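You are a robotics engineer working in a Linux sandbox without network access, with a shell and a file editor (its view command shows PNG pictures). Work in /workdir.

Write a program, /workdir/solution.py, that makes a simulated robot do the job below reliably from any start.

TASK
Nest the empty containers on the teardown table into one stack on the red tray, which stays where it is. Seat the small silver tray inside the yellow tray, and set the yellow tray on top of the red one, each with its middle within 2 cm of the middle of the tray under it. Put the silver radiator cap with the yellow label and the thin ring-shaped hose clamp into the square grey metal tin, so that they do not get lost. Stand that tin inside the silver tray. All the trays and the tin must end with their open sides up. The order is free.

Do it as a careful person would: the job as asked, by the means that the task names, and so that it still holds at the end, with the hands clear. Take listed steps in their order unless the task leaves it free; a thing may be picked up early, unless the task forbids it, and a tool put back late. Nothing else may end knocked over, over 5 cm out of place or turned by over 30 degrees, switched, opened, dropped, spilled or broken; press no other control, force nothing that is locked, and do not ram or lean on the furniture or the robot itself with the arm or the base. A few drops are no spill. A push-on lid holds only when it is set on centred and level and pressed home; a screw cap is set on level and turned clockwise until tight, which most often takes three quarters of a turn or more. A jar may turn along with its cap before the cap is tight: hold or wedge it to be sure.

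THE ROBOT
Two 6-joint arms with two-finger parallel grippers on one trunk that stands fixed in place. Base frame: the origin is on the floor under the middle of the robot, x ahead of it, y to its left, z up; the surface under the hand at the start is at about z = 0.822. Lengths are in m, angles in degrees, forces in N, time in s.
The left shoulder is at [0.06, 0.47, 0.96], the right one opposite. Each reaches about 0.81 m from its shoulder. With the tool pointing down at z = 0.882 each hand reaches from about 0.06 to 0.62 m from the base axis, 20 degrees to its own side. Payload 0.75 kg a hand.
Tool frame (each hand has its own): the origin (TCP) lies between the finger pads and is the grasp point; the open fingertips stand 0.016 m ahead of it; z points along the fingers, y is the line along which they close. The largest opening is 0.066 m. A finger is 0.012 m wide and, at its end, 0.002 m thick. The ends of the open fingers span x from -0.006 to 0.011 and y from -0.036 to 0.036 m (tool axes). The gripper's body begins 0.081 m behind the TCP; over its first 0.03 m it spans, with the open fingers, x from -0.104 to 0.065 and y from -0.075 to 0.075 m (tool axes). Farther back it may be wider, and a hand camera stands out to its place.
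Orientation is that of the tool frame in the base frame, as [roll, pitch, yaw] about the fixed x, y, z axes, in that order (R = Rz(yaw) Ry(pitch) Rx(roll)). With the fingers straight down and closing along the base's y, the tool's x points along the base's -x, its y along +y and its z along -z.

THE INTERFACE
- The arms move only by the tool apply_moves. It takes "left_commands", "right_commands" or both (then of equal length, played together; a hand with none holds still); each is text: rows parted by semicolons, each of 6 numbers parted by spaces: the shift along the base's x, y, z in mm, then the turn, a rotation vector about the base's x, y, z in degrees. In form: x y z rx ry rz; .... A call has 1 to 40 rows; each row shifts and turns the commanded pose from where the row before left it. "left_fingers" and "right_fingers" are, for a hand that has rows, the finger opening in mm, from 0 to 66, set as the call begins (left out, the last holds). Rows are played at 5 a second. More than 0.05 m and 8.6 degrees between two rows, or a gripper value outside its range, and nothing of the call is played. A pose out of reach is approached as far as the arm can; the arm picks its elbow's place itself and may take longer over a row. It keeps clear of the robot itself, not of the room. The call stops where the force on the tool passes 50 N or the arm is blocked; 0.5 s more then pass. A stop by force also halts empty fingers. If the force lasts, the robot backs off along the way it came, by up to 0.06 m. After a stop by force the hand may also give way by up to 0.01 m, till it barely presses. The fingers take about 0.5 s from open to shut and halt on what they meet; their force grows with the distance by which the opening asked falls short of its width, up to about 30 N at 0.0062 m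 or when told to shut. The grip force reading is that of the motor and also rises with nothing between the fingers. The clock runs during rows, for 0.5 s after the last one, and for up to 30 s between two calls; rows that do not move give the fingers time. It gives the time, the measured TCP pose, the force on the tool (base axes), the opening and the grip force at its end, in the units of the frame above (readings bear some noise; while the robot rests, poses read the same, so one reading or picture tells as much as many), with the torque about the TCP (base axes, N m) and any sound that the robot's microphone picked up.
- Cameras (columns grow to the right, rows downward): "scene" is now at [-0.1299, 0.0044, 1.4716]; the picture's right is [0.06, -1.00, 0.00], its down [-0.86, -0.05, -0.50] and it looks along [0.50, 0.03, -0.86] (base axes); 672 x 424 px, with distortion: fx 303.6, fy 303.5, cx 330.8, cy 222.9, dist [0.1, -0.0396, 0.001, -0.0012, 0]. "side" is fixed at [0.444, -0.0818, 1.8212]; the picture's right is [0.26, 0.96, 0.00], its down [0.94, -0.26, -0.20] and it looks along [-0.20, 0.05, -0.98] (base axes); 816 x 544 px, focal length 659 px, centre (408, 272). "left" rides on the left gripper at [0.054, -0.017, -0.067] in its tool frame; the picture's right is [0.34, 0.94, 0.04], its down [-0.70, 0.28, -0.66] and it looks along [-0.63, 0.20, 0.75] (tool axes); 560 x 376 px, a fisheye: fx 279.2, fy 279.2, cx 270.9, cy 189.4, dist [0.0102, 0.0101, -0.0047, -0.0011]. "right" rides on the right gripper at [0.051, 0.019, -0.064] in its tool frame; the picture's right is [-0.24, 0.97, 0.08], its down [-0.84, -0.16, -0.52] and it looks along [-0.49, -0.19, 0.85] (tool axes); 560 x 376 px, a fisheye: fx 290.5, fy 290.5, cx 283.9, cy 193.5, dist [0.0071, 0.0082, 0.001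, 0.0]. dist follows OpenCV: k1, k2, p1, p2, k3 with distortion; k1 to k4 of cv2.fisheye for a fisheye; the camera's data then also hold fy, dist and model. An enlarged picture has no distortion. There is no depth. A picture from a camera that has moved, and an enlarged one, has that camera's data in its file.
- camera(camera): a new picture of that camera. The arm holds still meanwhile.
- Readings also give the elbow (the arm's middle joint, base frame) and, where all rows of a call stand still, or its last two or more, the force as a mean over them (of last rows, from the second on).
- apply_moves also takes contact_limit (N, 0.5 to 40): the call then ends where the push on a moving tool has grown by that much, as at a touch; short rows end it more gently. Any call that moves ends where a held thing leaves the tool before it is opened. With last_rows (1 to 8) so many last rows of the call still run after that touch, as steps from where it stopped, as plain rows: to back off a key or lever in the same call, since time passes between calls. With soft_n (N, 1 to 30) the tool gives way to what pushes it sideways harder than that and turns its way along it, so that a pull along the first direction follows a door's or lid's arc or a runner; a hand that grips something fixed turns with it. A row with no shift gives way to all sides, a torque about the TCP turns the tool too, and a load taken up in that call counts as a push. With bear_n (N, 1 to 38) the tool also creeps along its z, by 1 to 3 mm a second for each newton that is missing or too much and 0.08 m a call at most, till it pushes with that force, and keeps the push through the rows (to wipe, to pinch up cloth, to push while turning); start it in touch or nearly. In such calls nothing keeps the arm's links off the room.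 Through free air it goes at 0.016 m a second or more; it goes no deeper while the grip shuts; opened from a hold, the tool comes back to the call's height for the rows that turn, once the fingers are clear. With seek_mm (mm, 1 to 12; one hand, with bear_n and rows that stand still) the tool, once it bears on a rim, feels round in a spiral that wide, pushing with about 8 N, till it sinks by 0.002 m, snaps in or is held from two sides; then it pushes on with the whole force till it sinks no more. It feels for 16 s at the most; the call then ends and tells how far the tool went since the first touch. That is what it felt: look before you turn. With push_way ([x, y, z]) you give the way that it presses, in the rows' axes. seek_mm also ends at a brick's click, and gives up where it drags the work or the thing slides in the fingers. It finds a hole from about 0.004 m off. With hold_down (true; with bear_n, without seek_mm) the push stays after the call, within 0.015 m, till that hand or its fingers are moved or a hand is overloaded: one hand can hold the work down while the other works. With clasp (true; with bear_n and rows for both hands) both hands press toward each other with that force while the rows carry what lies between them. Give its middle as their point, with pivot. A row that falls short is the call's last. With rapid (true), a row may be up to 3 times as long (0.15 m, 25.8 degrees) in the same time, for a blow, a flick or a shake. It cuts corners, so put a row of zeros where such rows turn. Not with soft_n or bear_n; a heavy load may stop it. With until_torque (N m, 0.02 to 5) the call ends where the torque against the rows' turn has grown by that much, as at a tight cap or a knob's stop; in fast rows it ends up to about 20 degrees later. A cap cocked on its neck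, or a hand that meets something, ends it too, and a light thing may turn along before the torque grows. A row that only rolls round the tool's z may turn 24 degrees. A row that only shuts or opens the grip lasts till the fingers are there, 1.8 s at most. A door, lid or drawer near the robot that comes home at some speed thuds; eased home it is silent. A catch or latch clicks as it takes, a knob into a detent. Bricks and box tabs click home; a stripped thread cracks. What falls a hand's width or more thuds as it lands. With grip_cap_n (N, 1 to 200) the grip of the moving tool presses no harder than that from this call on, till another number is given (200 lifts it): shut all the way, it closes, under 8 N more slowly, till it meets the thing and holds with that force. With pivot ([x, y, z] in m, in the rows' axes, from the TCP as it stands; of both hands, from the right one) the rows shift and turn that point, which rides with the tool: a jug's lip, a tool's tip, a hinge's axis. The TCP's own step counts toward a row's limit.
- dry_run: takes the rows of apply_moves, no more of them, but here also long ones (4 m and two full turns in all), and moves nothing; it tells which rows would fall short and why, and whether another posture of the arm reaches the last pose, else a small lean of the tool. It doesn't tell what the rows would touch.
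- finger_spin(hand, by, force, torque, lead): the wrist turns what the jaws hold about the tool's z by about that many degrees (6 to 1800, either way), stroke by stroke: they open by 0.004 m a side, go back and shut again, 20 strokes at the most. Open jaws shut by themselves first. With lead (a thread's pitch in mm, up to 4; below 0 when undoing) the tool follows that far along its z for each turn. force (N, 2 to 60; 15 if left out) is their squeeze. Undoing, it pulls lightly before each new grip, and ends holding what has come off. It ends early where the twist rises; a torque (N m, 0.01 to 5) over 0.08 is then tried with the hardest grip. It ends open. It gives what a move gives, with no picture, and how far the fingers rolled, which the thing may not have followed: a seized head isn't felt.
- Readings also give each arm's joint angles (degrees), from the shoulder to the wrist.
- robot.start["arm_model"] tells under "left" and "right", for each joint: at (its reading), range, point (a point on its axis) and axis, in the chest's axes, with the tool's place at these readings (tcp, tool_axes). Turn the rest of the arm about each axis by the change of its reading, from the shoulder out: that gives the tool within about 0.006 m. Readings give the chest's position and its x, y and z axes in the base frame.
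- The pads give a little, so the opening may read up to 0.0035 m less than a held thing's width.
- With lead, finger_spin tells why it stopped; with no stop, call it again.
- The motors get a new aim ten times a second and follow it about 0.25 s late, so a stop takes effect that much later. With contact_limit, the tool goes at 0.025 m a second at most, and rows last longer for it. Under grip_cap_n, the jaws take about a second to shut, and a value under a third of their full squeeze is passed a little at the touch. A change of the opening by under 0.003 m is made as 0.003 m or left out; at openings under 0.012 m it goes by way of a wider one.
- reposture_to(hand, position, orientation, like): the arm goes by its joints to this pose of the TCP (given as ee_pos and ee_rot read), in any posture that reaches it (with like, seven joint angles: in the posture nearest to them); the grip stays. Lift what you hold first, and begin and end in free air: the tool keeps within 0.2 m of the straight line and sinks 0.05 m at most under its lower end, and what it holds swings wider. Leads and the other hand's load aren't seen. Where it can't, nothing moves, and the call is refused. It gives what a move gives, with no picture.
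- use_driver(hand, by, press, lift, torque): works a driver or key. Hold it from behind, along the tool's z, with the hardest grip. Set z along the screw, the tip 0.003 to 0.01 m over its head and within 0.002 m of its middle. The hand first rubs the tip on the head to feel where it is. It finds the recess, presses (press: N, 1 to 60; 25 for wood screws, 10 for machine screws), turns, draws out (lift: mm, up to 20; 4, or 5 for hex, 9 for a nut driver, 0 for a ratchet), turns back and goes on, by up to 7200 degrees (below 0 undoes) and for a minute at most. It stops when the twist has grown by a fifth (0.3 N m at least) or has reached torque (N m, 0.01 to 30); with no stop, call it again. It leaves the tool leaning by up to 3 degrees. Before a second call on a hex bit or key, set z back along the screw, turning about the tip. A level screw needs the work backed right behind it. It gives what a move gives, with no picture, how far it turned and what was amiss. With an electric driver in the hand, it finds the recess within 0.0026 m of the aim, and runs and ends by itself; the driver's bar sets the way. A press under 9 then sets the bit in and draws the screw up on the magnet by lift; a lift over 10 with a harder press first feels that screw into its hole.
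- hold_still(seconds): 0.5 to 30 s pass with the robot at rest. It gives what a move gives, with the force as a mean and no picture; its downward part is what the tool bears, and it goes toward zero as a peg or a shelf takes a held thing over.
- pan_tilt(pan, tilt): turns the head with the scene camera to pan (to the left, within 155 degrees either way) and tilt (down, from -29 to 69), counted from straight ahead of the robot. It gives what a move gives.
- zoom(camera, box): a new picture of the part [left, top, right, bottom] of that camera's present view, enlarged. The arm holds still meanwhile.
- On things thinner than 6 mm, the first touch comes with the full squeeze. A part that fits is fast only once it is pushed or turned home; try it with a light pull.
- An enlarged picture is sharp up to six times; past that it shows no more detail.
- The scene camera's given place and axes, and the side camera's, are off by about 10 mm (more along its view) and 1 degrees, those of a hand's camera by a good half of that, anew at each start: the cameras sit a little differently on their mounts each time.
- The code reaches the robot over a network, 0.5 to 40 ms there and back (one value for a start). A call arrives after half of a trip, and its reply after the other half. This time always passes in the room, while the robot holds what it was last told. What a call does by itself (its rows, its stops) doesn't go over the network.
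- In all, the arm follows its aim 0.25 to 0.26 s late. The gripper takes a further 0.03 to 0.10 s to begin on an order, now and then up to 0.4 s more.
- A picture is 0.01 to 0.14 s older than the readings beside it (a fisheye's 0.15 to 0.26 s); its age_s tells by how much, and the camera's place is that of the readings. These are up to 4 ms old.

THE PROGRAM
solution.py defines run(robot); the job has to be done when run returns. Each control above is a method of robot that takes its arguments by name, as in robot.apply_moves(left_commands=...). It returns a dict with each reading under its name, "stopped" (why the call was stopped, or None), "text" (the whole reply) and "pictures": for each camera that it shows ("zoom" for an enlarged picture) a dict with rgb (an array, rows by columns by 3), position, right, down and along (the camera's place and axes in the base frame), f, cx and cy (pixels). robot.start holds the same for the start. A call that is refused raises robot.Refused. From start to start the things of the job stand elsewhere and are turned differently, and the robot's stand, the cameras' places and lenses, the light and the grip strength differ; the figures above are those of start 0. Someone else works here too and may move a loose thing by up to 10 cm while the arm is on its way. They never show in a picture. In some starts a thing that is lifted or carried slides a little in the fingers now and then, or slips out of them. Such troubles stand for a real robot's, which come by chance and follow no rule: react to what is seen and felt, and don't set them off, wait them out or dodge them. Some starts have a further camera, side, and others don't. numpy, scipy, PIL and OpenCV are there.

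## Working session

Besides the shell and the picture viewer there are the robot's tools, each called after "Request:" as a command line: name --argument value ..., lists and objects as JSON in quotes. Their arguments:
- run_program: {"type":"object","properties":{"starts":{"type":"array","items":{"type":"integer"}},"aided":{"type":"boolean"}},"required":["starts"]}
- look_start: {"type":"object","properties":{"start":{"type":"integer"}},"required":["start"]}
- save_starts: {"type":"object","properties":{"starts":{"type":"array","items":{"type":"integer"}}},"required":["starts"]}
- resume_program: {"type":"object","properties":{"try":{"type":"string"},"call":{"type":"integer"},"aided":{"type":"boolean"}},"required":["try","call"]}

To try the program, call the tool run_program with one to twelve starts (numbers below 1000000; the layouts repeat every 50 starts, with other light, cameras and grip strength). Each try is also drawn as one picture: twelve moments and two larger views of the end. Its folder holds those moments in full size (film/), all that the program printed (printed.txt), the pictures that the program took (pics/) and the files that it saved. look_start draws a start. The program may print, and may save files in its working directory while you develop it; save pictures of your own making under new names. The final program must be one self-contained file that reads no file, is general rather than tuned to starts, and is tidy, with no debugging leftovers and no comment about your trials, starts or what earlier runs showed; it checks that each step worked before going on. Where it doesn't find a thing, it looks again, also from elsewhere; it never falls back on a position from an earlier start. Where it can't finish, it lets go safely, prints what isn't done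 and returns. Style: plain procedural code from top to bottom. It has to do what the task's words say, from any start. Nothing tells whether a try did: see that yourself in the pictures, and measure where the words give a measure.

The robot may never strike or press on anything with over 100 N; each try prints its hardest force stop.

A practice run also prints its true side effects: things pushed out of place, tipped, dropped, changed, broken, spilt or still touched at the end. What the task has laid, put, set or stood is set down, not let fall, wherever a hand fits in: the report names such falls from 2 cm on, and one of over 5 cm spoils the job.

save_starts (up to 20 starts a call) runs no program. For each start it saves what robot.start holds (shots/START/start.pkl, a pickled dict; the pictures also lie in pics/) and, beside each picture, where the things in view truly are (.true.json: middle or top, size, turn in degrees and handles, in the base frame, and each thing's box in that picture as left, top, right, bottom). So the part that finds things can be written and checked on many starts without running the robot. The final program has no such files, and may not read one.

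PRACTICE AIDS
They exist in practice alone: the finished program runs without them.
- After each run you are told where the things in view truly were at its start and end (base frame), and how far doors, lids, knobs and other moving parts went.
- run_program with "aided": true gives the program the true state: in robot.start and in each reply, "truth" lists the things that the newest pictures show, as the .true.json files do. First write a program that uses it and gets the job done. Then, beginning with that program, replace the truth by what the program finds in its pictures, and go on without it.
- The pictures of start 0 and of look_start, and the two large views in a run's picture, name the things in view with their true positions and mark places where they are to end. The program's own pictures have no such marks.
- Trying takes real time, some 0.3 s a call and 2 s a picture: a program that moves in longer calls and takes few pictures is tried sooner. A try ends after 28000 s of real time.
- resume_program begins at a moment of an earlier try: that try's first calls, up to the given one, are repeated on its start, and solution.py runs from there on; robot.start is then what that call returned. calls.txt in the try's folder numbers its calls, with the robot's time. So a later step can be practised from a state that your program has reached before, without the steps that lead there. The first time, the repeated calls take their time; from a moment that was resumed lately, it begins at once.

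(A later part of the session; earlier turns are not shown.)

View /workdir/v/a.png

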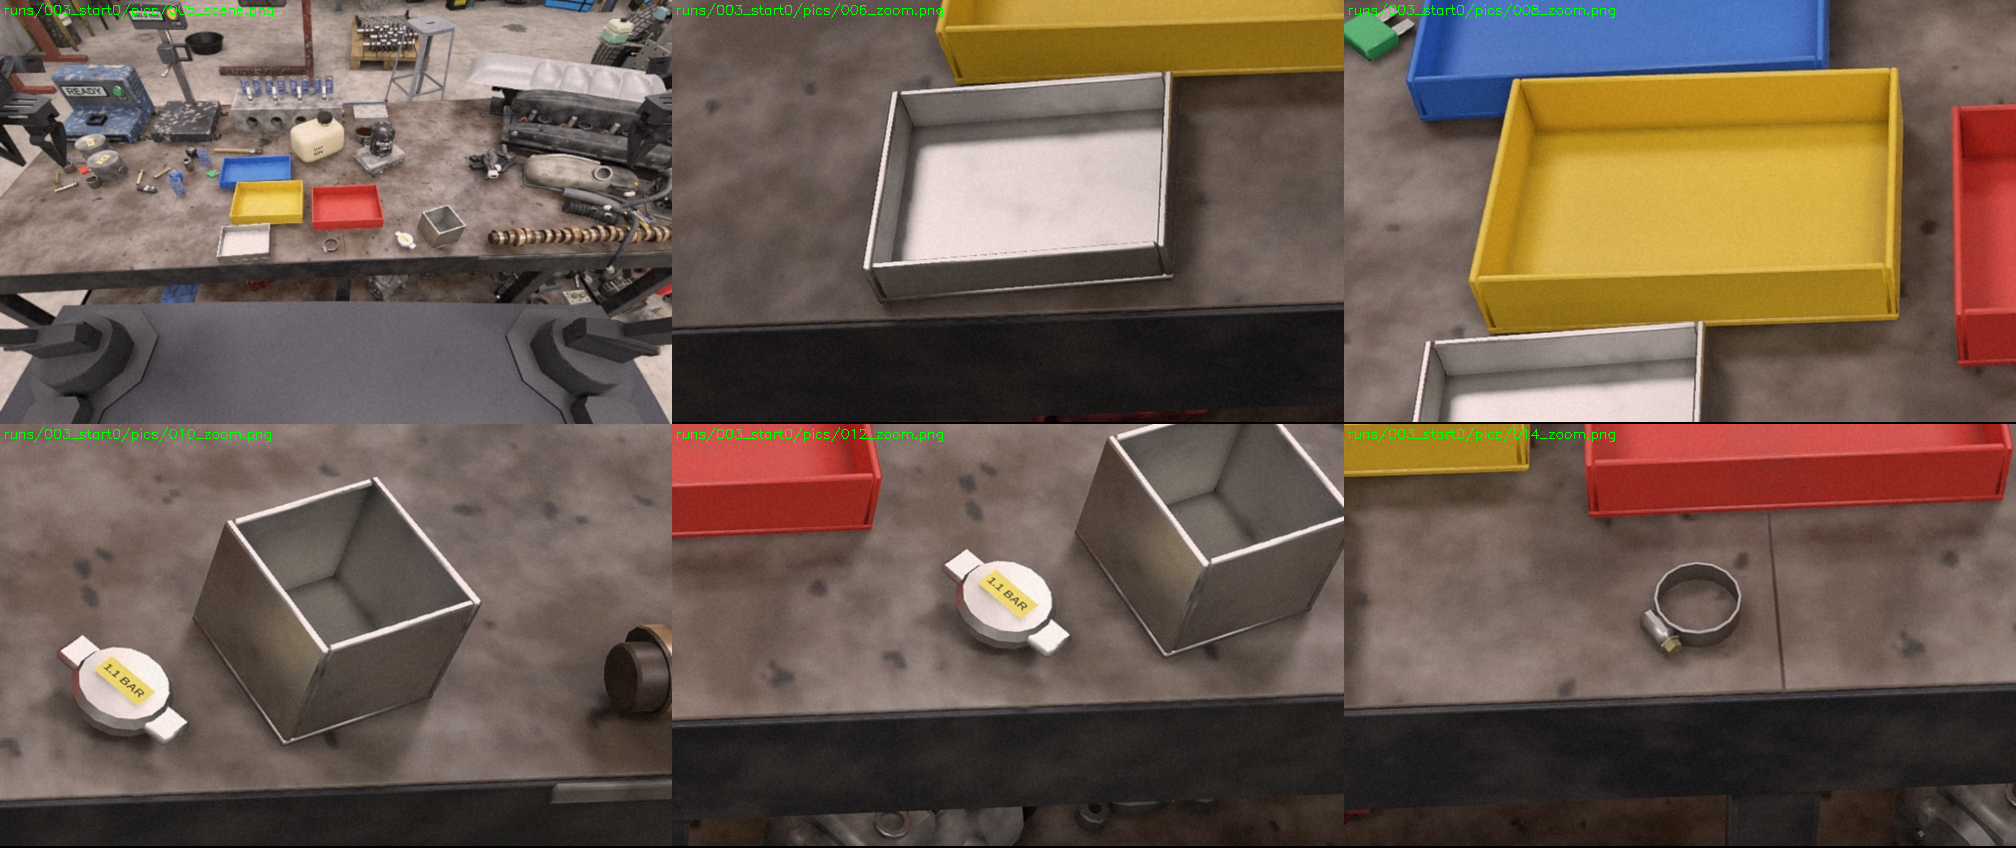

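View /workdir/v/b.png

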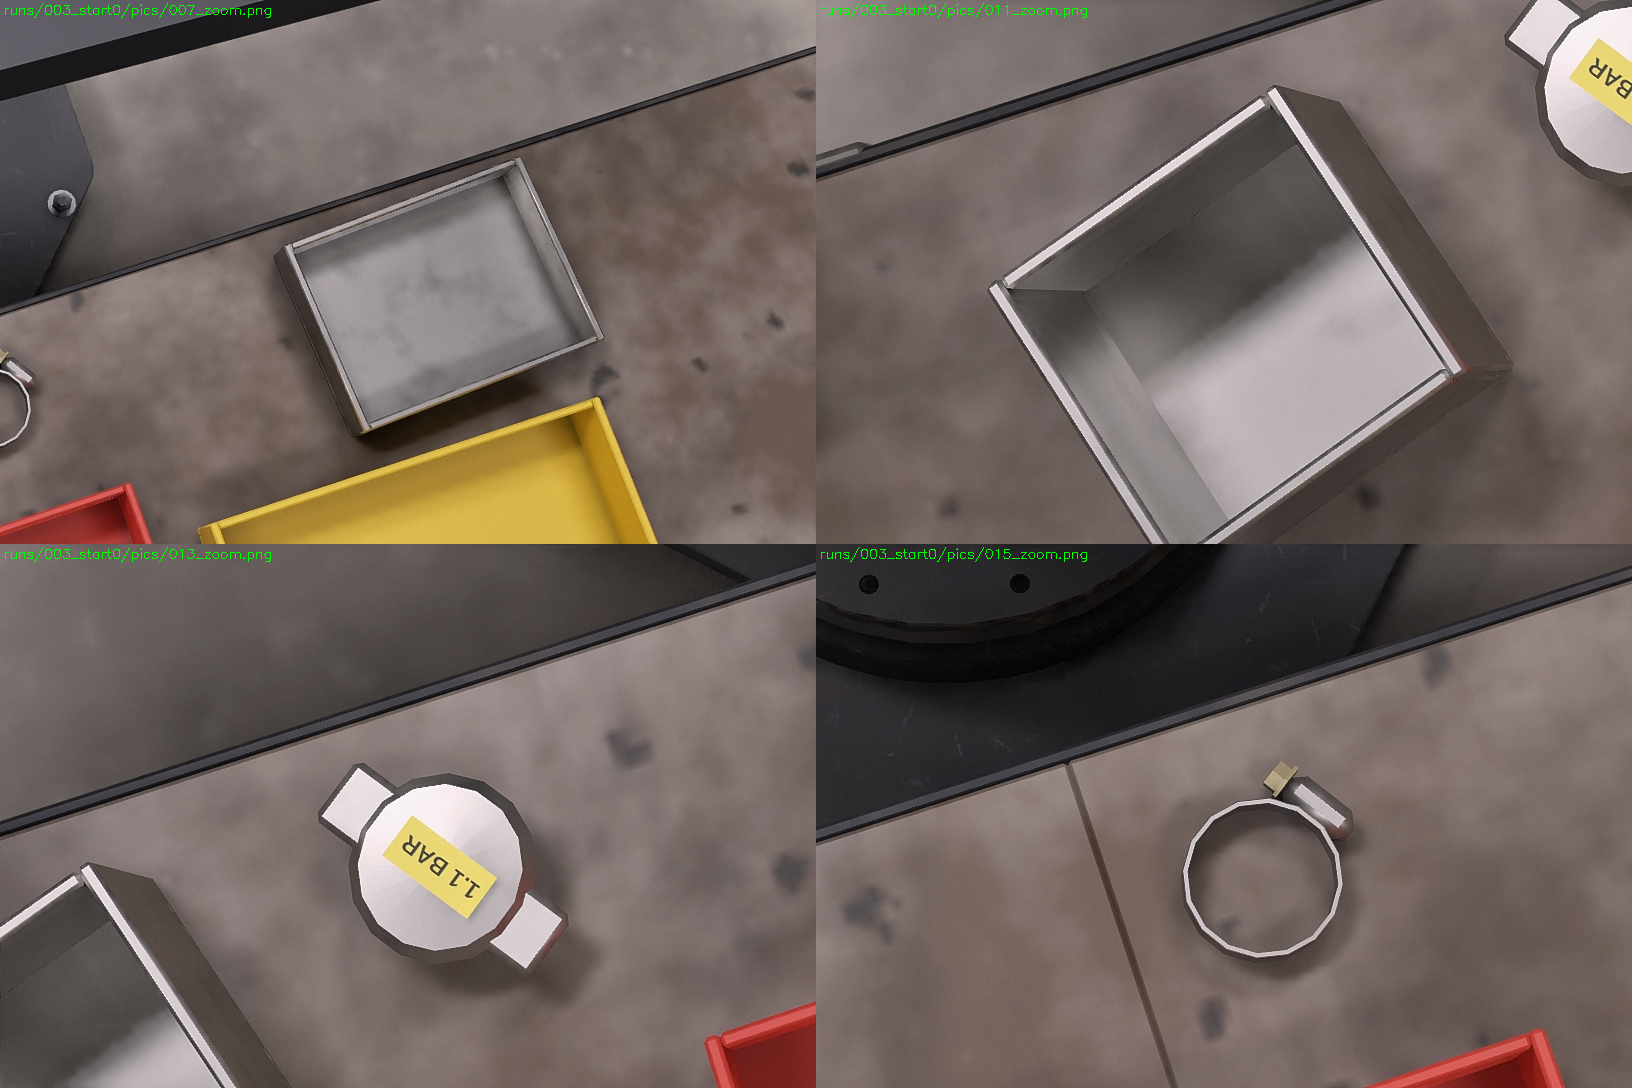

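View /workdir/v/c.png

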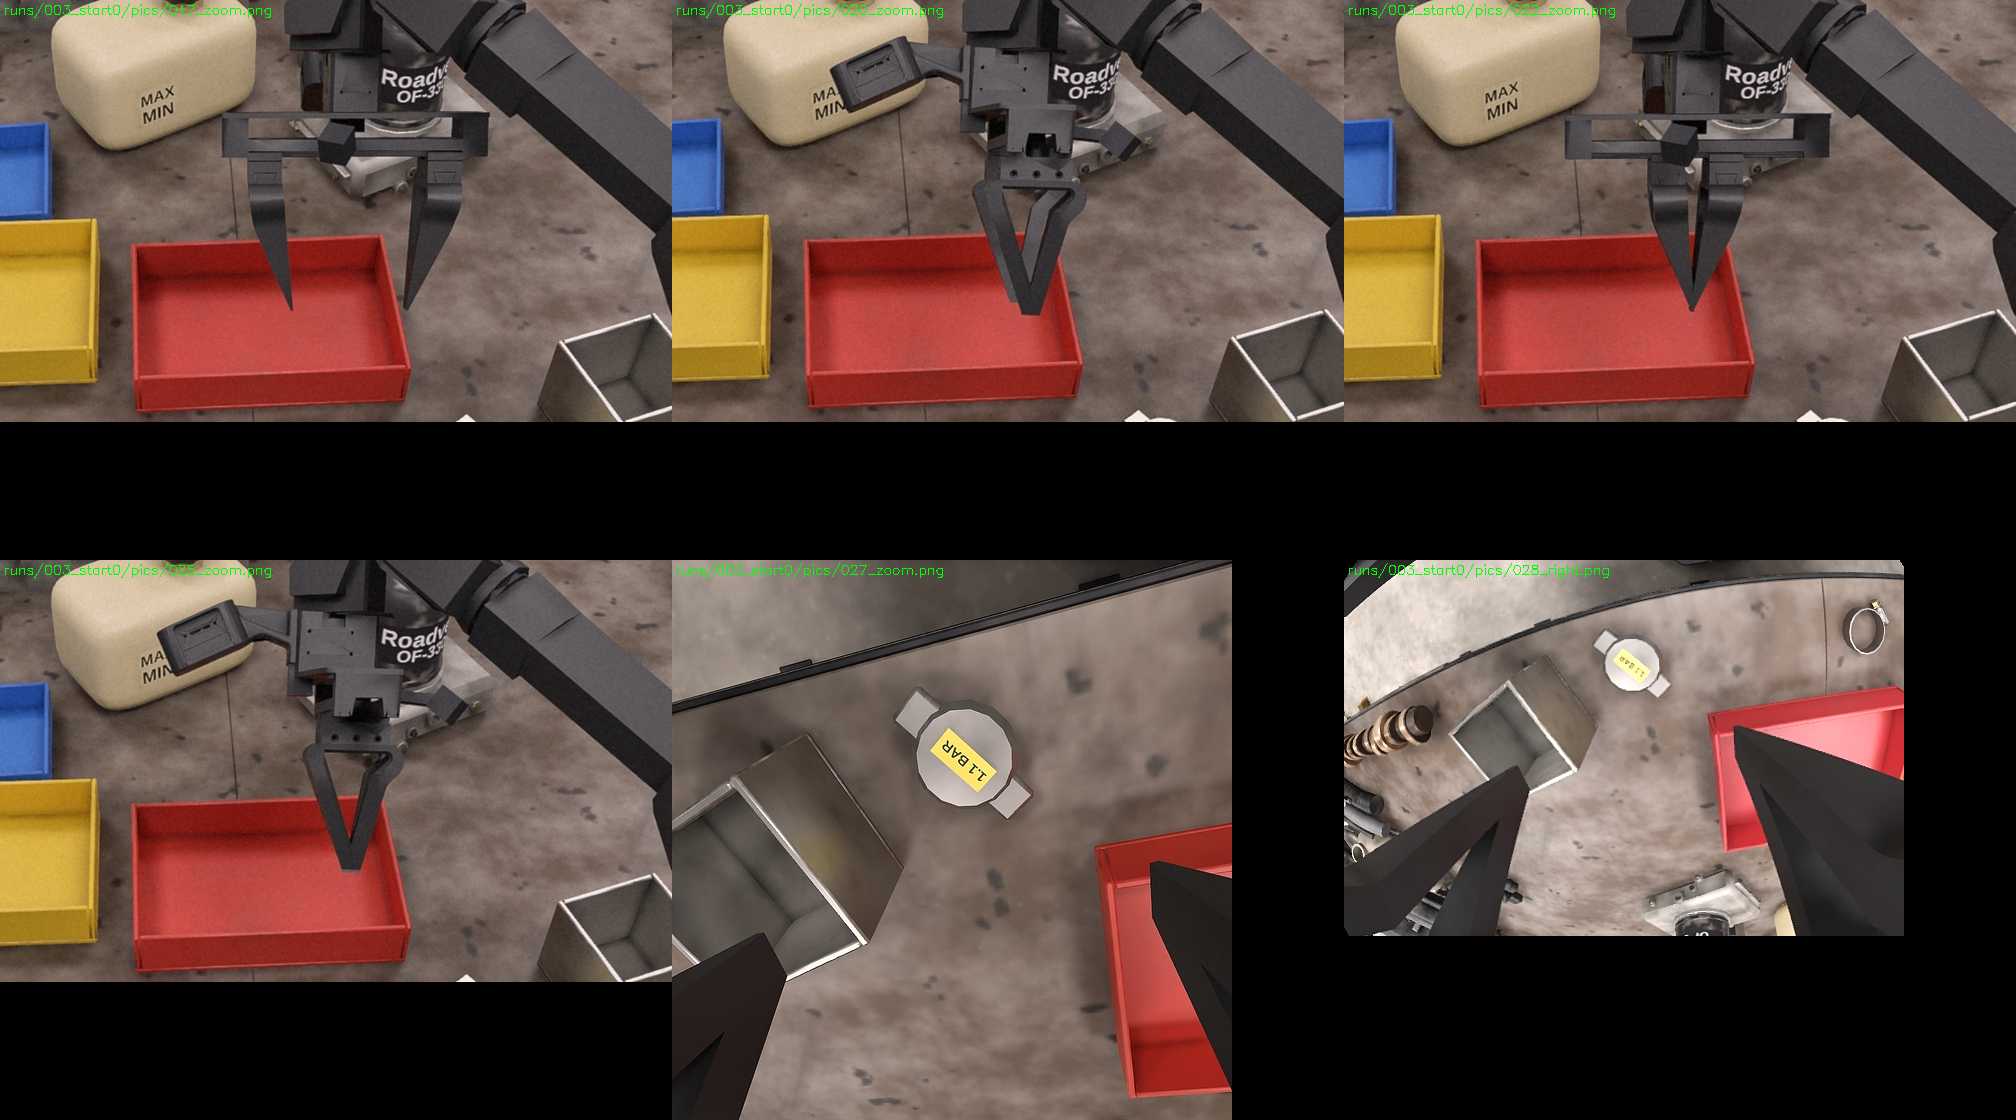

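```bash
cd /workdir && cat > exp_base.py <<'E'
import numpy as np, pickle, time
from scipy.spatial.transform import Rotation as Rot
np.set_printoptions(precision=4,suppress=True,linewidth=200)
S={}; LOG=[]
def camR(p): return np.array([p['right'],p['down'],p['along']],float).T
def proj(p,X):
    X=(np.atleast_2d(X)-p['position'])@camR(p)
    x=X[:,0]/X[:,2]; y=X[:,1]/X[:,2]
    if p.get('model')=='radial':
        k1,k2,p1,p2,k3=p['dist']; r2=x*x+y*y; s=1+r2*(k1+r2*(k2+r2*k3)); x,y=x*s,y*s
    return np.stack([p['f']*x+p['cx'],p['f']*y+p['cy']],1)[0]
def pose(h): return np.array(S[h+'_ee_pos']),Rot.from_euler('xyz',S[h+'_ee_rot'],degrees=True)
def go(robot,h,p,R,step=0.025,it=0,tol=0.001,say=True,**k):
    for i in range(it+1):
        p0,R0=pose(h)
        d=np.array(p)-p0; w=(R*R0.inv()).as_rotvec(degrees=True)
        if i and np.linalg.norm(d)<tol and np.linalg.norm(w)<0.7: break
        n=min(39,int(max(np.linalg.norm(d)/step,np.linalg.norm(w)/7))+1)
        row=' '.join('%.3f'%v for v in np.r_[d*1000/n,w/n])
        r=robot.apply_moves(**{h+'_commands':';'.join([row]*n+['0 0 0 0 0 0'])},**k); S.update(r)
        p1,R1=pose(h)
        if say: print('  go',h,i,'d',(d*1000).round(1),'err',((p1-p)*1000).round(1),(R1*R.inv()).as_rotvec(degrees=True).round(1),'F',r[h+'_force'],r[h+'_opening'],r['stopped'],r['text'].split('head pan')[1][22:])
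def fingers(robot,h,mm,**k):
    r=robot.apply_moves(**{h+'_commands':'0 0 0 0 0 0;0 0 0 0 0 0',h+'_fingers':mm},**k); S.update(r)
    print('  fingers',h,mm,r[h+'_opening'],r[h+'_grip_force'],r[h+'_force'],r['stopped'])
def down(yaw,tilt=0): return Rot.from_euler('z',yaw,degrees=True)*Rot.from_euler('y',180-tilt,degrees=True)
def snap(robot,cam,tag,at=None,zoom=6):
    if at is None: r=robot.camera(camera=cam); p=r['pictures'][cam]; S['cam_'+cam]=p
    else:
        c=S['cam_'+cam]; u,v=proj(c,at); H,W=c['rgb'].shape[:2]; w=W/zoom/2; hh=H/zoom/2
        u=np.clip(u,w,W-w); v=np.clip(v,hh,H-hh)
        r=robot.zoom(camera=cam,box=[int(u-w),int(v-hh),int(u+w),int(v+hh)]); p=r['pictures']['zoom']
    for t in r['truth']: S['T'][t['name']]=t
    LOG.append(dict(tag=tag,cam=cam,pic=p,T=dict(S['T']),S={k:v for k,v in S.items() if k.startswith(('left','right'))}))
    return p
def init(robot):
    S.update(robot.start); S['T']={t['name']:t for t in robot.start['truth']}
    if 'side' in robot.start['pictures']: S['cam_side']=robot.start['pictures']['side']
    go(robot,'left',[0.3,0.5,1.12],down(0),say=False); go(robot,'right',[0.3,-0.55,1.12],down(0),say=False)
    robot.pan_tilt(pan=0,tilt=50); snap(robot,'scene','full')
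def show(robot,n,tag):
    snap(robot,'scene',tag); t=S['T'][n]; snap(robot,'scene',tag,t['centre'],4); print(tag,n,t['centre'],t['yaw'],'tilt',t['tilt'],t['foot_top_z'])
E
cat exp_base.py > solution.py; cat >> solution.py <<'E'
def lift(robot,h,n,normal_yaw,tilt,depth,to=None):
    t=S['T'][n]; k=round((normal_yaw-t['yaw'])/90); a=t['yaw']+90*k; half=t['size'][k%2]/2-0.002
    nv=np.array([np.cos(np.radians(a)),np.sin(np.radians(a)),0])
    yaw=(a+90+90)%180-90
    R=down(yaw,tilt); tip=np.array(t['centre'])+nv*half; tip[2]=t['foot_top_z'][1]-depth
    p=tip-R.apply([0,0,0.016]); up=np.array([0,0,1.])
    print('=====',n,'wall',a,'tilt',tilt)
    go(robot,h,p+0.1*up,R,say=False); fingers(robot,h,30)
    go(robot,h,p+0.05*up,R,it=3); snap(robot,h,'hover')
    go(robot,h,p,R,step=0.01,it=3); snap(robot,h,'at')
    fingers(robot,h,0); show(robot,n,'gripped')
    go(robot,h,p+0.06*up,R,step=0.01,it=1); show(robot,n,'lifted'); snap(robot,h,'lifted')
    if to is not None:
        p=p+to; go(robot,h,p+0.06*up,R,step=0.015,it=1); show(robot,n,'over')
    go(robot,h,p,R,step=0.01); show(robot,n,'down')
    fingers(robot,h,14); go(robot,h,p+0.12*up,R,step=0.01,say=False); show(robot,n,'left')
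def run(robot):
    init(robot); T=S['T']
    lift(robot,'left','sorting tray',90,0,0.028)
    d=np.array(T['sorting tray']['centre'])-T['bolt tray']['centre']; d[2]=0.004
    lift(robot,'left','bolt tray',90,0,0.018,d)
    lift(robot,'left','sorting tray',90,0,0.026)
    lift(robot,'left','sorting tray',90,25,0.026)
    lift(robot,'right','screw tin',-90,0,0.03)
    lift(robot,'right','screw tin',-90,35,0.018)
    pickle.dump(LOG,open('log.pkl','wb'))
E
```

```text
(no output)
```

Request:
run_program --starts '[0]' --aided true

```text
start 0: the program ran to its end; ended at 143 s after 163 calls; force stops 0; side effects: none; picture: runs/004_start0/film.png
truly, at the start (base frame, m): bolt tray middle [0.349, 0.233, 0.836], turned -84.0 degrees; sorting tray middle [0.493, 0.188, 0.842], turned -87.0 degrees; parts tray middle [0.473, -0.041, 0.842], turned -87.0 degrees; radiator cap middle [0.352, -0.197, 0.835], turned -141.0 degrees; screw tin middle [0.384, -0.293, 0.857], turned -70.0 degrees; hose clamp middle [0.341, 0.006, 0.828], turned 126.0 degrees
truly, at the end (base frame, m): bolt tray middle [0.498, 0.17, 0.84], turned -87.0 degrees; sorting tray middle [0.5, 0.175, 0.842], turned -91.0 degrees; parts tray middle [0.473, -0.041, 0.842], turned -87.0 degrees; radiator cap middle [0.352, -0.197, 0.835], turned -141.0 degrees; screw tin middle [0.396, -0.294, 0.857], turned -68.0 degrees; hose clamp middle [0.341, 0.006, 0.828], turned 126.0 degrees; piston tray middle [0.635, 0.247, 0.837], turned -85.0 degrees; maxi fuse middle [0.636, 0.391, 0.826], turned -132.0 degrees; valve spring middle [0.549, 0.469, 0.848], turned -137.0 degrees; relay middle [0.603, 0.493, 0.84], turned 146.0 degrees; valve spring middle [0.691, 0.427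, 0.848], turned -70.0 degrees; socket middle [0.661, 0.473, 0.841], turned 68.0 degrees; lube brush middle [0.754, 0.33, 0.828], turned -91.0 degrees; rocker arm middle [0.554, 0.569, 0.832], turned -100.0 degrees; relay middle [0.72, 0.476, 0.84], turned 61.0 degrees; flange bolt middle [0.632, 0.552, 0.828], turned -28.0 degrees
, -1.1, 0.8] 0.0299 None 
  go right 0 d [ -0.    0.6 -49.2] err [ 0.3 -0.6  1.6] [-0.2  0.2  0. ] F [2.5, 1.6, 5.9] 0.0299 None 
  go right 1 d [-0.3  0.6 -1.6] err [ 0.1 -0.4 -0.2] [ 0.1  0.5 -0.4] F [0.2, 1.6, 5.8] 0.0299 None 
  fingers right 0 0.0032 29.2 [3.5, 1.3, 6.8] None
gripped screw tin [0.385, -0.297, 0.857] -69.0 tilt 0 [0.822, 0.892]
  go right 0 d [-0.3  0.4 60.3] err [ -3.5  -2.2 -17.1] [-0.7  2.3 -0.2] F [1.3, 0.5, -10.5] 0.0029 None 
  go right 1 d [ 3.5  2.2 17.1] err [0.9 0.2 0.1] [-0.2 -0.1  0.3] F [0.2, -0.5, -10.5] 0.0029 None 
lifted screw tin [0.386, -0.297, 0.916] -68.0 tilt 2 [0.879, 0.952]
  go right 0 d [ -0.9  -0.2 -60.1] err [ 3.1  1.5 17.3] [ 0.8 -2.4  0.4] F [1.6, 0.2, 6.0] 0.0029 None 
down screw tin [0.389, -0.295, 0.873] -68.0 tilt 3 [0.835, 0.911]
  fingers right 14 0.014 0.2 [2.0, 0.8, 6.9] None
left screw tin [0.392, -0.296, 0.857] -70.0 tilt 0 [0.822, 0.892]
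===== screw tin wall -70.0 tilt 35
  fingers right 30 0.0299 0.1 [13.2, 4.5, 1.7] None
  go right 0 d [ -1.3   0.6 -56.1] err [-0.2 -0.5 10.6] [ 0.8 -1.5 -0.1] F [1.5, -1.5, 7.2] 0.0299 None 
  go right 1 d [  0.2   0.5 -10.6] err [-0.6 -0.6 -0.7] [ 0.2 -0.  -0.2] F [-1.0, -2.4, 6.9] 0.0299 None 
  go right 2 d [0.6 0.6 0.7] err [-1.4 -0.7 -2.7] [-0.1  0.4  0. ] F [-8.4, -5.8, -0.1] 0.0299 None 
  go right 3 d [1.4 0.7 2.7] err [-0.5 -0.4 -1.4] [-0.2  0.3 -0.2] F [-5.5, -4.8, 2.1] 0.0299 None 
  go right 0 d [  0.5   0.4 -48.6] err [2.9 1.9 5.2] [ 0.1 -0.4 -0.1] F [0.4, 0.3, 8.1] 0.0299 None 
  go right 1 d [-2.9 -1.9 -5.2] err [ 0.3  1.1 -0.2] [ 0.1 -0.4  0. ] F [1.7, 2.2, 8.8] 0.0299 None 
  go right 2 d [-0.3 -1.1  0.2] err [-1.1  0.5 -1.3] [0.  0.1 0.3] F [-3.2, -0.2, 1.9] 0.0299 None 
  go right 3 d [ 1.1 -0.5  1.3] err [-1.9 -0.4 -2.2] [-0.1  0.4  0.3] F [-3.8, 0.0, 0.8] 0.0299 None 
  fingers right 0 0.0032 30.3 [-6.0, -3.3, -0.3] None
gripped screw tin [0.389, -0.299, 0.857] -69.0 tilt 0 [0.822, 0.892]
  go right 0 d [ 1.5  2.  62.3] err [ -1.1  -1.2 -11.9] [-0.9  1.6  0.3] F [2.4, 1.8, -13.2] 0.0029 None 
  go right 1 d [ 1.1  1.2 11.9] err [-0.4 -0.1 -0. ] [-0.2  0.   0.3] F [5.8, 3.4, -7.5] 0.0029 None 
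lifted screw tin [0.391, -0.298, 0.918] -68.0 tilt 2 [0.881, 0.954]
  go right 0 d [  0.4   0.1 -60. ] err [ 2.9  2.3 14.6] [ 1.  -1.9  0.2] F [0.3, 1.1, 7.6] 0.0029 None 
down screw tin [0.394, -0.294, 0.873] -68.0 tilt 3 [0.835, 0.911]
  fingers right 14 0.014 0.0 [0.6, 0.1, 7.4] None
left screw tin [0.396, -0.294, 0.857] -68.0 tilt 0 [0.822, 0.892]
```

```bash
cd /workdir; cut -c1-170 runs/*4_start0/printed.txt
```

```text
===== sorting tray wall 93.0 tilt 0
  fingers left 30 0.0299 0.1 [-17.1, 7.5, -3.0] None
  go left 0 d [  3.4  -3.5 -49.3] err [ 2.7 -2.1  5.6] [-0.4 -0.7  0.2] F [3.2, -1.8, 6.3] 0.0299 None 
  go left 1 d [-2.7  2.1 -5.6] err [ 0.3 -0.7 -0.3] [ 0.1  0.  -0.1] F [3.3, -1.6, 5.2] 0.0299 None 
  go left 0 d [ -0.3   0.7 -49.7] err [ 0.1 -0.8 -0.3] [-0.   0.  -0.2] F [4.1, -3.1, 6.1] 0.0299 None 
  fingers left 0 0.0032 29.7 [5.6, -3.2, 7.2] None
gripped sorting tray [0.491, 0.185, 0.842] -89.0 tilt 0 [0.822, 0.862]
  go left 0 d [ 0.6  0.1 60.6] err [ -5.4   2.4 -25.3] [ 1.3  2.7 -0. ] F [-1.0, 0.4, -10.6] 0.0032 None 
  go left 1 d [ 5.4 -2.4 25.3] err [ 1.5 -0.5  0.8] [ 0.1  0.  -0. ] F [-2.2, 0.2, -10.9] 0.0032 None 
lifted sorting tray [0.491, 0.185, 0.902] -89.0 tilt 1 [0.879, 0.925]
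  go left 0 d [ -1.5   0.5 -60.8] err [ 4.1 -1.7 24.4] [-1.  -2.5 -0. ] F [3.3, -1.5, 5.5] 0.0032 None 
down sorting tray [0.493, 0.183, 0.867] -90.0 tilt 3 [0.843, 0.891]
  fingers left 14 0.0144 0.0 [0.0, -0.3, 5.3] None
left sorting tray [0.493, 0.184, 0.842] -89.0 tilt 0 [0.822, 0.862]
===== bolt tray wall 96.0 tilt 0
  fingers left 30 0.0302 0.1 [12.1, -6.2, 1.2] None
  go left 0 d [ -3.1  -0.7 -64.6] err [-0.2 -0.7 10.9] [-0.8 -1.5  0.1] F [1.8, -2.2, 6.9] 0.0302 None 
  go left 1 d [  0.2   0.7 -10.9] err [-1.2  0.1 -1.9] [0.1 0.2 0.1] F [-4.9, 2.5, 2.2] 0.0302 None 
  go left 2 d [ 1.2 -0.1  1.9] err [-1.1  0.8 -2.1] [ 0.2  0.2 -0.2] F [-6.8, 4.4, -0.5] 0.0302 None 
  go left 3 d [ 1.1 -0.8  2.1] err [-1.1  0.7 -1.8] [ 0.2  0.3 -0.2] F [-10.8, 5.2, -1.9] 0.0302 None 
  go left 0 d [  1.1  -0.7 -48.2] err [ 2.9 -1.6  5.4] [-0.4 -0.5 -0. ] F [3.1, -1.0, 6.9] 0.0302 None 
  go left 1 d [-2.9  1.6 -5.4] err [ 0.8 -0.3 -0.6] [0. 0. 0.] F [2.9, -2.1, 6.6] 0.0302 None 
  go left 2 d [-0.8  0.3  0.6] err [-0.3  0.7 -1.4] [ 0.1  0.2 -0. ] F [4.2, -1.3, 4.9] 0.0302 None 
  go left 3 d [ 0.3 -0.7  1.4] err [-0.3  0.6 -1.4] [0.2 0.1 0.1] F [0.0, 1.1, 1.7] 0.0302 None 
  fingers left 0 0.0036 30.3 [4.6, -2.6, 2.8] None
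gripped bolt tray [0.347, 0.23, 0.836] -86.0 tilt 0 [0.822, 0.85]
  go left 0 d [ 0.3 -0.7 61.4] err [ -5.2   3.2 -14.4] [1.3 2.1 0.3] F [-0.8, 0.8, -13.5] 0.0036 None 
  go left 1 d [ 5.2 -3.2 14.4] err [-0.3 -0.1  0. ] [-0.1 -0.1 -0.2] F [-0.3, -0.1, -13.4] 0.0036 None 
lifted bolt tray [0.347, 0.23, 0.897] -87.0 tilt 2 [0.881, 0.913]
  go left 0 d [144.3 -48.9   4. ] err [ 0.5 -3.9  7.4] [-0.8 -1.6 -0. ] F [-19.2, 9.3, -5.9] 0.0036 None 
  go left 1 d [-0.5  3.9 -7.4] err [1.  1.1 0.6] [0. 0. 0.] F [-18.8, 9.2, -5.6] 0.0036 None 
over bolt tray [0.492, 0.182, 0.901] -86.0 tilt 2 [0.885, 0.918]
  go left 0 d [ -1.   -1.1 -60.6] err [2.8 0.4 4.5] [-0.3 -0.3 -0. ] F [3.4, -1.5, 4.2] 0.0036 None 
down bolt tray [0.494, 0.181, 0.845] -87.0 tilt 2 [0.829, 0.862]
  fingers left 14 0.0137 0.1 [-9.6, 6.9, 2.2] None
left bolt tray [0.494, 0.181, 0.84] -87.0 tilt 0 [0.826, 0.854]
===== sorting tray wall 91.0 tilt 0
  fingers left 30 0.0295 0.2 [20.7, -9.2, 2.1] None
  go left 0 d [ -1.6   2.3 -55.5] err [-1.   0.3 17.9] [-1.2 -2.1 -0.1] F [5.3, -3.4, 6.7] 0.0295 None 
  go left 1 d [  1.   -0.3 -17.9] err [-2.6  1.6 -2.7] [0.2 0.3 0.1] F [-15.8, 6.4, -1.2] 0.0295 None 
  go left 2 d [ 2.6 -1.6  2.7] err [ 0.7  1.3 -1. ] [ 0.3  0.  -0. ] F [-17.6, 8.3, -2.2] 0.0295 None 
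  go left 3 d [-0.7 -1.3  1. ] err [ 0.7  1.1 -1. ] [ 0.3  0.  -0. ] F [-9.2, 5.0, -0.7] 0.0295 None 
  go left 0 d [ -0.7  -1.1 -49. ] err [ 2.2 -1.5  6.1] [-0.1 -0.6 -0.1] F [4.1, -1.5, 7.2] 0.0295 None 
  go left 1 d [-2.2  1.5 -6.1] err [-1.3 -2.3  0.1] [-0.5 -0.  -0. ] F [3.8, -1.8, 6.6] 0.0295 None 
  go left 2 d [ 1.3  2.3 -0.1] err [-2.4  1.  -4.2] [ 0.2  0.7 -0.1] F [-15.5, 7.2, -0.2] 0.0295 None 
  go left 3 d [ 2.4 -1.   4.2] err [-2.1  1.5 -4.2] [0.2 0.6 0.1] F [-13.1, 5.8, -0.1] 0.0295 None 
  fingers left 0 0.0032 30.2 [-9.3, 4.3, -0.5] None
gripped sorting tray [0.492, 0.183, 0.842] -90.0 tilt 0 [0.822, 0.862]
  go left 0 d [ 1.4 -2.3 64.1] err [ -0.8   2.6 -22.9] [ 1.3  2.3 -0.4] F [0.9, 0.4, -14.5] 0.0043 None 
  go left 1 d [ 0.8 -2.6 22.9] err [ 1.8 -0.7 -1.2] [ 0.3 -0.1 -0.2] F [-0.1, 0.2, -13.8] 0.0043 None 
lifted sorting tray [0.493, 0.181, 0.892] -91.0 tilt 8 [0.858, 0.926]
  go left 0 d [ -1.8   0.7 -58.8] err [ 3.  -1.9 27.7] [-1.1 -3.  -0.1] F [4.1, -1.1, 2.6] 0.0043 None 
down sorting tray [0.495, 0.179, 0.863] -91.0 tilt 7 [0.828, 0.898]
  fingers left 14 0.0144 0.1 [0.9, -0.8, 2.8] None
left sorting tray [0.495, 0.181, 0.842] -91.0 tilt 0 [0.822, 0.862]
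===== sorting tray wall 89.0 tilt 25
  fingers left 30 0.0302 0.0 [9.6, -5.3, -4.7] None
  go left 0 d [ -2.    0.7 -56. ] err [ 0.2  1.1 17.3] [-0.7 -1.6 -0. ] F [3.2, -1.1, 7.0] 0.0302 None 
  go left 1 d [ -0.2  -1.1 -17.3] err [-0.3  0.9 -0.6] [ 0.1 -0.   0. ] F [0.5, 0.0, 6.4] 0.0302 None 
  go left 2 d [ 0.3 -0.9  0.6] err [-0.3  0.9 -0.6] [ 0.1 -0.   0. ] F [1.0, 0.6, 6.0] 0.0302 None 
  go left 3 d [ 0.3 -0.9  0.6] err [-1.3 -0.1 -2. ] [ 0.1  0.1 -0.1] F [-6.6, 4.0, 3.1] 0.0302 None 
  go left 0 d [  1.3   0.1 -48. ] err [ 2.2 -2.1  3. ] [-0.1 -0.1  0.1] F [3.6, -1.5, 6.2] 0.0302 None 
  go left 1 d [-2.2  2.1 -3. ] err [-0.6 -0.6 -0.9] [-0.  -0.1  0. ] F [3.7, -1.4, 6.3] 0.0302 None 
  go left 2 d [0.6 0.6 0.9] err [-0.6 -0.6 -0.9] [-0.  -0.1  0. ] F [3.4, -2.7, 6.2] 0.0302 None 
  go left 3 d [0.6 0.6 0.9] err [-0.3  0.3 -1.1] [-0.  -0.1 -0.1] F [0.0, -0.2, 4.3] 0.0302 None 
  fingers left 0 0.0036 29.8 [-5.3, 2.1, 4.4] None
gripped sorting tray [0.494, 0.176, 0.842] -92.0 tilt 0 [0.822, 0.862]
  go left 0 d [ 0.4 -1.6 61.2] err [ -6.4   4.7 -28.2] [ 2.1  3.3 -0.9] F [1.1, 1.2, -16.4] 0.0043 None 
  go left 1 d [ 6.4 -4.7 28.2] err [ 0.6 -0.5 -1.3] [ 0.7  0.1 -0.6] F [1.0, 0.0, -14.4] 0.0043 None 
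lifted sorting tray [0.495, 0.176, 0.889] -92.0 tilt 8 [0.852, 0.926]
  go left 0 d [ -0.6   0.5 -58.7] err [ 5.3 -3.7 25.4] [-1.5 -2.8  0.1] F [2.3, -1.8, 3.6] 0.0043 None 
down sorting tray [0.5, 0.171, 0.86] -92.0 tilt 8 [0.823, 0.896]
  fingers left 14 0.0144 0.0 [0.6, -1.7, 3.5] None
left sorting tray [0.5, 0.175, 0.842] -91.0 tilt 0 [0.822, 0.862]
===== screw tin wall -70.0 tilt 0
  fingers right 30 0.0299 0.1 [-12.0, -5.4, -1.4] None
  go right 0 d [  2.3   3.4 -48.9] err [2.5 2.2 4.2] [ 0.2 -0.6 -0.2] F [0.6, 0.5, 6.8] 0.0299 None 
  go right 1 d [-2.5 -2.2 -4.2] err [-0.1  1.1  0. ] [ 0.1 -0.3  0.2] F [0.9, 1.7, 6.9] 0.0299 None 
  go right 2 d [ 0.1 -1.1  0. ] err [-0.2  0.9 -0.7] [-0.1 -0.1  0.3] F [-2.0, -0.1, 3.9] 0.0299 None 
  go right 3 d [ 0.2 -0.9  0.7] err [ 0.  -0.6 -0.8] [-0.1 -0.   0.1] F [-4.6, -1.1, 0.8] 0.0299 None 
  go right 0 d [ -0.    0.6 -49.2] err [ 0.3 -0.6  1.6] [-0.2  0.2  0. ] F [2.5, 1.6, 5.9] 0.0299 None 
  go right 1 d [-0.3  0.6 -1.6] err [ 0.1 -0.4 -0.2] [ 0.1  0.5 -0.4] F [0.2, 1.6, 5.8] 0.0299 None 
  fingers right 0 0.0032 29.2 [3.5, 1.3, 6.8] None
gripped screw tin [0.385, -0.297, 0.857] -69.0 tilt 0 [0.822, 0.892]
  go right 0 d [-0.3  0.4 60.3] err [ -3.5  -2.2 -17.1] [-0.7  2.3 -0.2] F [1.3, 0.5, -10.5] 0.0029 None 
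  go right 1 d [ 3.5  2.2 17.1] err [0.9 0.2 0.1] [-0.2 -0.1  0.3] F [0.2, -0.5, -10.5] 0.0029 None 
lifted screw tin [0.386, -0.297, 0.916] -68.0 tilt 2 [0.879, 0.952]
  go right 0 d [ -0.9  -0.2 -60.1] err [ 3.1  1.5 17.3] [ 0.8 -2.4  0.4] F [1.6, 0.2, 6.0] 0.0029 None 
down screw tin [0.389, -0.295, 0.873] -68.0 tilt 3 [0.835, 0.911]
  fingers right 14 0.014 0.2 [2.0, 0.8, 6.9] None
left screw tin [0.392, -0.296, 0.857] -70.0 tilt 0 [0.822, 0.892]
===== screw tin wall -70.0 tilt 35
  fingers right 30 0.0299 0.1 [13.2, 4.5, 1.7] None
  go right 0 d [ -1.3   0.6 -56.1] err [-0.2 -0.5 10.6] [ 0.8 -1.5 -0.1] F [1.5, -1.5, 7.2] 0.0299 None 
  go right 1 d [  0.2   0.5 -10.6] err [-0.6 -0.6 -0.7] [ 0.2 -0.  -0.2] F [-1.0, -2.4, 6.9] 0.0299 None 
  go right 2 d [0.6 0.6 0.7] err [-1.4 -0.7 -2.7] [-0.1  0.4  0. ] F [-8.4, -5.8, -0.1] 0.0299 None 
  go right 3 d [1.4 0.7 2.7] err [-0.5 -0.4 -1.4] [-0.2  0.3 -0.2] F [-5.5, -4.8, 2.1] 0.0299 None 
  go right 0 d [  0.5   0.4 -48.6] err [2.9 1.9 5.2] [ 0.1 -0.4 -0.1] F [0.4, 0.3, 8.1] 0.0299 None 
  go right 1 d [-2.9 -1.9 -5.2] err [ 0.3  1.1 -0.2] [ 0.1 -0.4  0. ] F [1.7, 2.2, 8.8] 0.0299 None 
  go right 2 d [-0.3 -1.1  0.2] err [-1.1  0.5 -1.3] [0.  0.1 0.3] F [-3.2, -0.2, 1.9] 0.0299 None 
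  go right 3 d [ 1.1 -0.5  1.3] err [-1.9 -0.4 -2.2] [-0.1  0.4  0.3] F [-3.8, 0.0, 0.8] 0.0299 None 
  fingers right 0 0.0032 30.3 [-6.0, -3.3, -0.3] None
gripped screw tin [0.389, -0.299, 0.857] -69.0 tilt 0 [0.822, 0.892]
  go right 0 d [ 1.5  2.  62.3] err [ -1.1  -1.2 -11.9] [-0.9  1.6  0.3] F [2.4, 1.8, -13.2] 0.0029 None 
  go right 1 d [ 1.1  1.2 11.9] err [-0.4 -0.1 -0. ] [-0.2  0.   0.3] F [5.8, 3.4, -7.5] 0.0029 None 
lifted screw tin [0.391, -0.298, 0.918] -68.0 tilt 2 [0.881, 0.954]
  go right 0 d [  0.4   0.1 -60. ] err [ 2.9  2.3 14.6] [ 1.  -1.9  0.2] F [0.3, 1.1, 7.6] 0.0029 None 
down screw tin [0.394, -0.294, 0.873] -68.0 tilt 3 [0.835, 0.911]
  fingers right 14 0.014 0.0 [0.6, 0.1, 7.4] None
left screw tin [0.396, -0.294, 0.857] -68.0 tilt 0 [0.822, 0.892]
```

```bash
cd /workdir && cat > exp_mv.py <<'E'
SH={'left':np.array([0.06,0.47,0.96]),'right':np.array([0.06,-0.47,0.96])}; L1,L2,L3=0.30594,0.3,0.2
def ik(h,p,R):
    d=p-R.apply([0,0,L3])-SH[h]; r=np.hypot(d[0],d[1]); D=np.linalg.norm(d); e=np.arctan2(d[2],r)
    e1=e+np.arccos(np.clip((L1*L1+D*D-L2*L2)/(2*L1*D),-1,1)); e2=e-np.arccos(np.clip((L2*L2+D*D-L1*L1)/(2*L2*D),-1,1)); a=np.arctan2(d[1],d[0])
    F=Rot.from_euler('ZY',[a,np.pi/2-e2])
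    return np.r_[a,e1,e2-e1,(F.inv()*R).as_euler('ZYZ')]
def fk(h,q):
    e2=q[1]+q[2]; r=L1*np.cos(q[1])+L2*np.cos(e2)
    R=Rot.from_euler('ZY',[q[0],np.pi/2-e2])*Rot.from_euler('ZYZ',q[3:])
    return SH[h]+[r*np.cos(q[0]),r*np.sin(q[0]),L1*np.sin(q[1])+L2*np.sin(e2)]+R.apply([0,0,L3]),R
def reach(h,p,R):
    q=np.degrees(ik(h,p,R)); return np.linalg.norm(p-R.apply([0,0,L3])-SH[h])<0.59 and q[4]<118 and abs(q[5])<150 and abs(q[3])<100 and q[1]>12
AIM={}; LAG={h:np.zeros((2,6)) for h in SH}; MV=[]
def mv(robot,h,p,R,step=0.025,it=0,**k):
    p=np.array(p,float)
    if h not in AIM: AIM[h]=pose(h)
    for i in range(it+1):
        p0,R0=pose(h); d=p-p0; w=(R*R0.inv()).as_rotvec()
        if i and np.linalg.norm(d)<0.001 and np.linalg.norm(w)<0.01: break
        n=min(37,int(1.6*max(np.linalg.norm(d)/step,np.linalg.norm(w)/0.11))+3)
        qp=ik(h,p0,R0); q0=qp.copy(); lead=ik(h,*AIM[h])-qp; rows=[]; way=np.zeros(6); run=np.zeros(6)
        for s in (1-np.cos(np.pi*np.arange(1,n+1)/n))/2:
            q=ik(h,p0+s*d,Rot.from_rotvec(s*w)*R0); st=q-qp; m=abs(st)>0.0007
            run=np.where(m,np.where(np.sign(st)==way,run,0)+abs(st),run)
            way=np.where(m,np.sign(st),way); qp=np.where(m,q,qp)
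            lead=np.where(m,np.where(st>0,LAG[h][1],LAG[h][0]),lead)
            a=fk(h,q+lead); dd=a[0]-AIM[h][0]; ww=(a[1]*AIM[h][1].inv()).as_rotvec(degrees=True)
            f=min(1,0.048/(np.linalg.norm(dd)+1e-9),8.4/(np.linalg.norm(ww)+1e-9)); dd*=f; ww*=f
            rows.append(' '.join('%.3f'%v for v in np.r_[dd*1000,ww])); AIM[h]=(AIM[h][0]+dd,Rot.from_rotvec(ww,degrees=True)*AIM[h][1])
        r=robot.apply_moves(**{h+'_commands':';'.join(rows+['0 0 0 0 0 0']*2)},**k); S.update(r)
        p1,R1=pose(h); q1=ik(h,p1,R1); lag=ik(h,*AIM[h])-q1
        moved=run-(q-q1)*way
        for j in range(6):
            if way[j] and (moved[j]>0.004 or lag[j]*way[j]>LAG[h][int(way[j]>0),j]*way[j]): LAG[h][int(way[j]>0),j]=lag[j]
        MV.append(dict(h=h,q0=q0,q1=q1,goal=q,lag=lag,way=way,moved=moved,F=r[h+'_force'],M=r[h+'_ft_torque'],J=r[h+'_joint angles'],i=i,err=p1-p,d=d,stop=r['stopped']))
E
cat exp_base.py exp_mv.py > solution.py; cat >> solution.py <<'E'
def run(robot):
    S.update(robot.start); S['T']={t['name']:t for t in robot.start['truth']}; T=S['T']
    rng=np.random.default_rng(int(abs(S['left_ee_pos'][1])*1e4+robot.start['pictures']['left']['f']*10))
    park={'left':[0.28,0.52,1.1],'right':[0.26,-0.58,1.1]}
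    for h in park: mv(robot,h,park[h],down(0))
    robot.pan_tilt(pan=0,tilt=50); snap(robot,'scene','full')
    for y in (0.24,-0.26): snap(robot,'scene','survey',[0.43,y,0.84],2.8)
    names=['parts tray','sorting tray','bolt tray','screw tin','radiator cap','hose clamp']
    for n in names: snap(robot,'scene','zoom '+n,T[n]['centre'],5.5)
    up=np.array([0,0,1.])
    for n in names[1:]:
        h='left' if 'tray' in n else 'right'; t=T[n]
        for tr in range(300):
            k=rng.integers(4); tip=np.array(t['centre']); tip[2]=t['foot_top_z'][1]; a=t['yaw']+90*k
            tilt=rng.choice([0,0,15,-15,30,-30]); op=40
            if n=='radiator cap': a=t['yaw']+90; op=66; tilt=0 if tr<100 else tilt
            elif n=='hose clamp': tilt=0 if tr<100 else tilt; op=24
            if n!='radiator cap': tip+=np.array([np.cos(np.radians(a)),np.sin(np.radians(a)),0])*(t['size'][k%2]/2-0.002)
            R=down(a+90+180*rng.integers(2),tilt); p=tip-R.apply([0,0,0.016]); hi=p.copy(); hi[2]=t['foot_top_z'][0]+0.125
            if reach(h,hi,R) and reach(h,p,R) and abs(ik(h,p,R)[5])<2.0: break
        else: continue
        q0=ik(h,*pose(h)); q1=ik(h,hi,R)
        mv(robot,h,*fk(h,(q0+q1)/2),**{h+'_fingers':op})
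        mv(robot,h,hi,R,it=2); snap(robot,h,'high '+n)
        mv(robot,h,p+0.015*up,R,step=0.012,it=2); snap(robot,h,'low '+n)
        snap(robot,'scene','hand '+n,p,5.5)
        mv(robot,h,hi,R,step=0.012)
        if n=='bolt tray':
            mv(robot,h,*fk(h,(q1+ik(h,np.array(park[h]),down(0)))/2)); mv(robot,h,park[h],down(0))
    pickle.dump(dict(LOG=LOG,MV=MV,start=robot.start),open('log.pkl','wb'))
E
```

```text
(no output)
```

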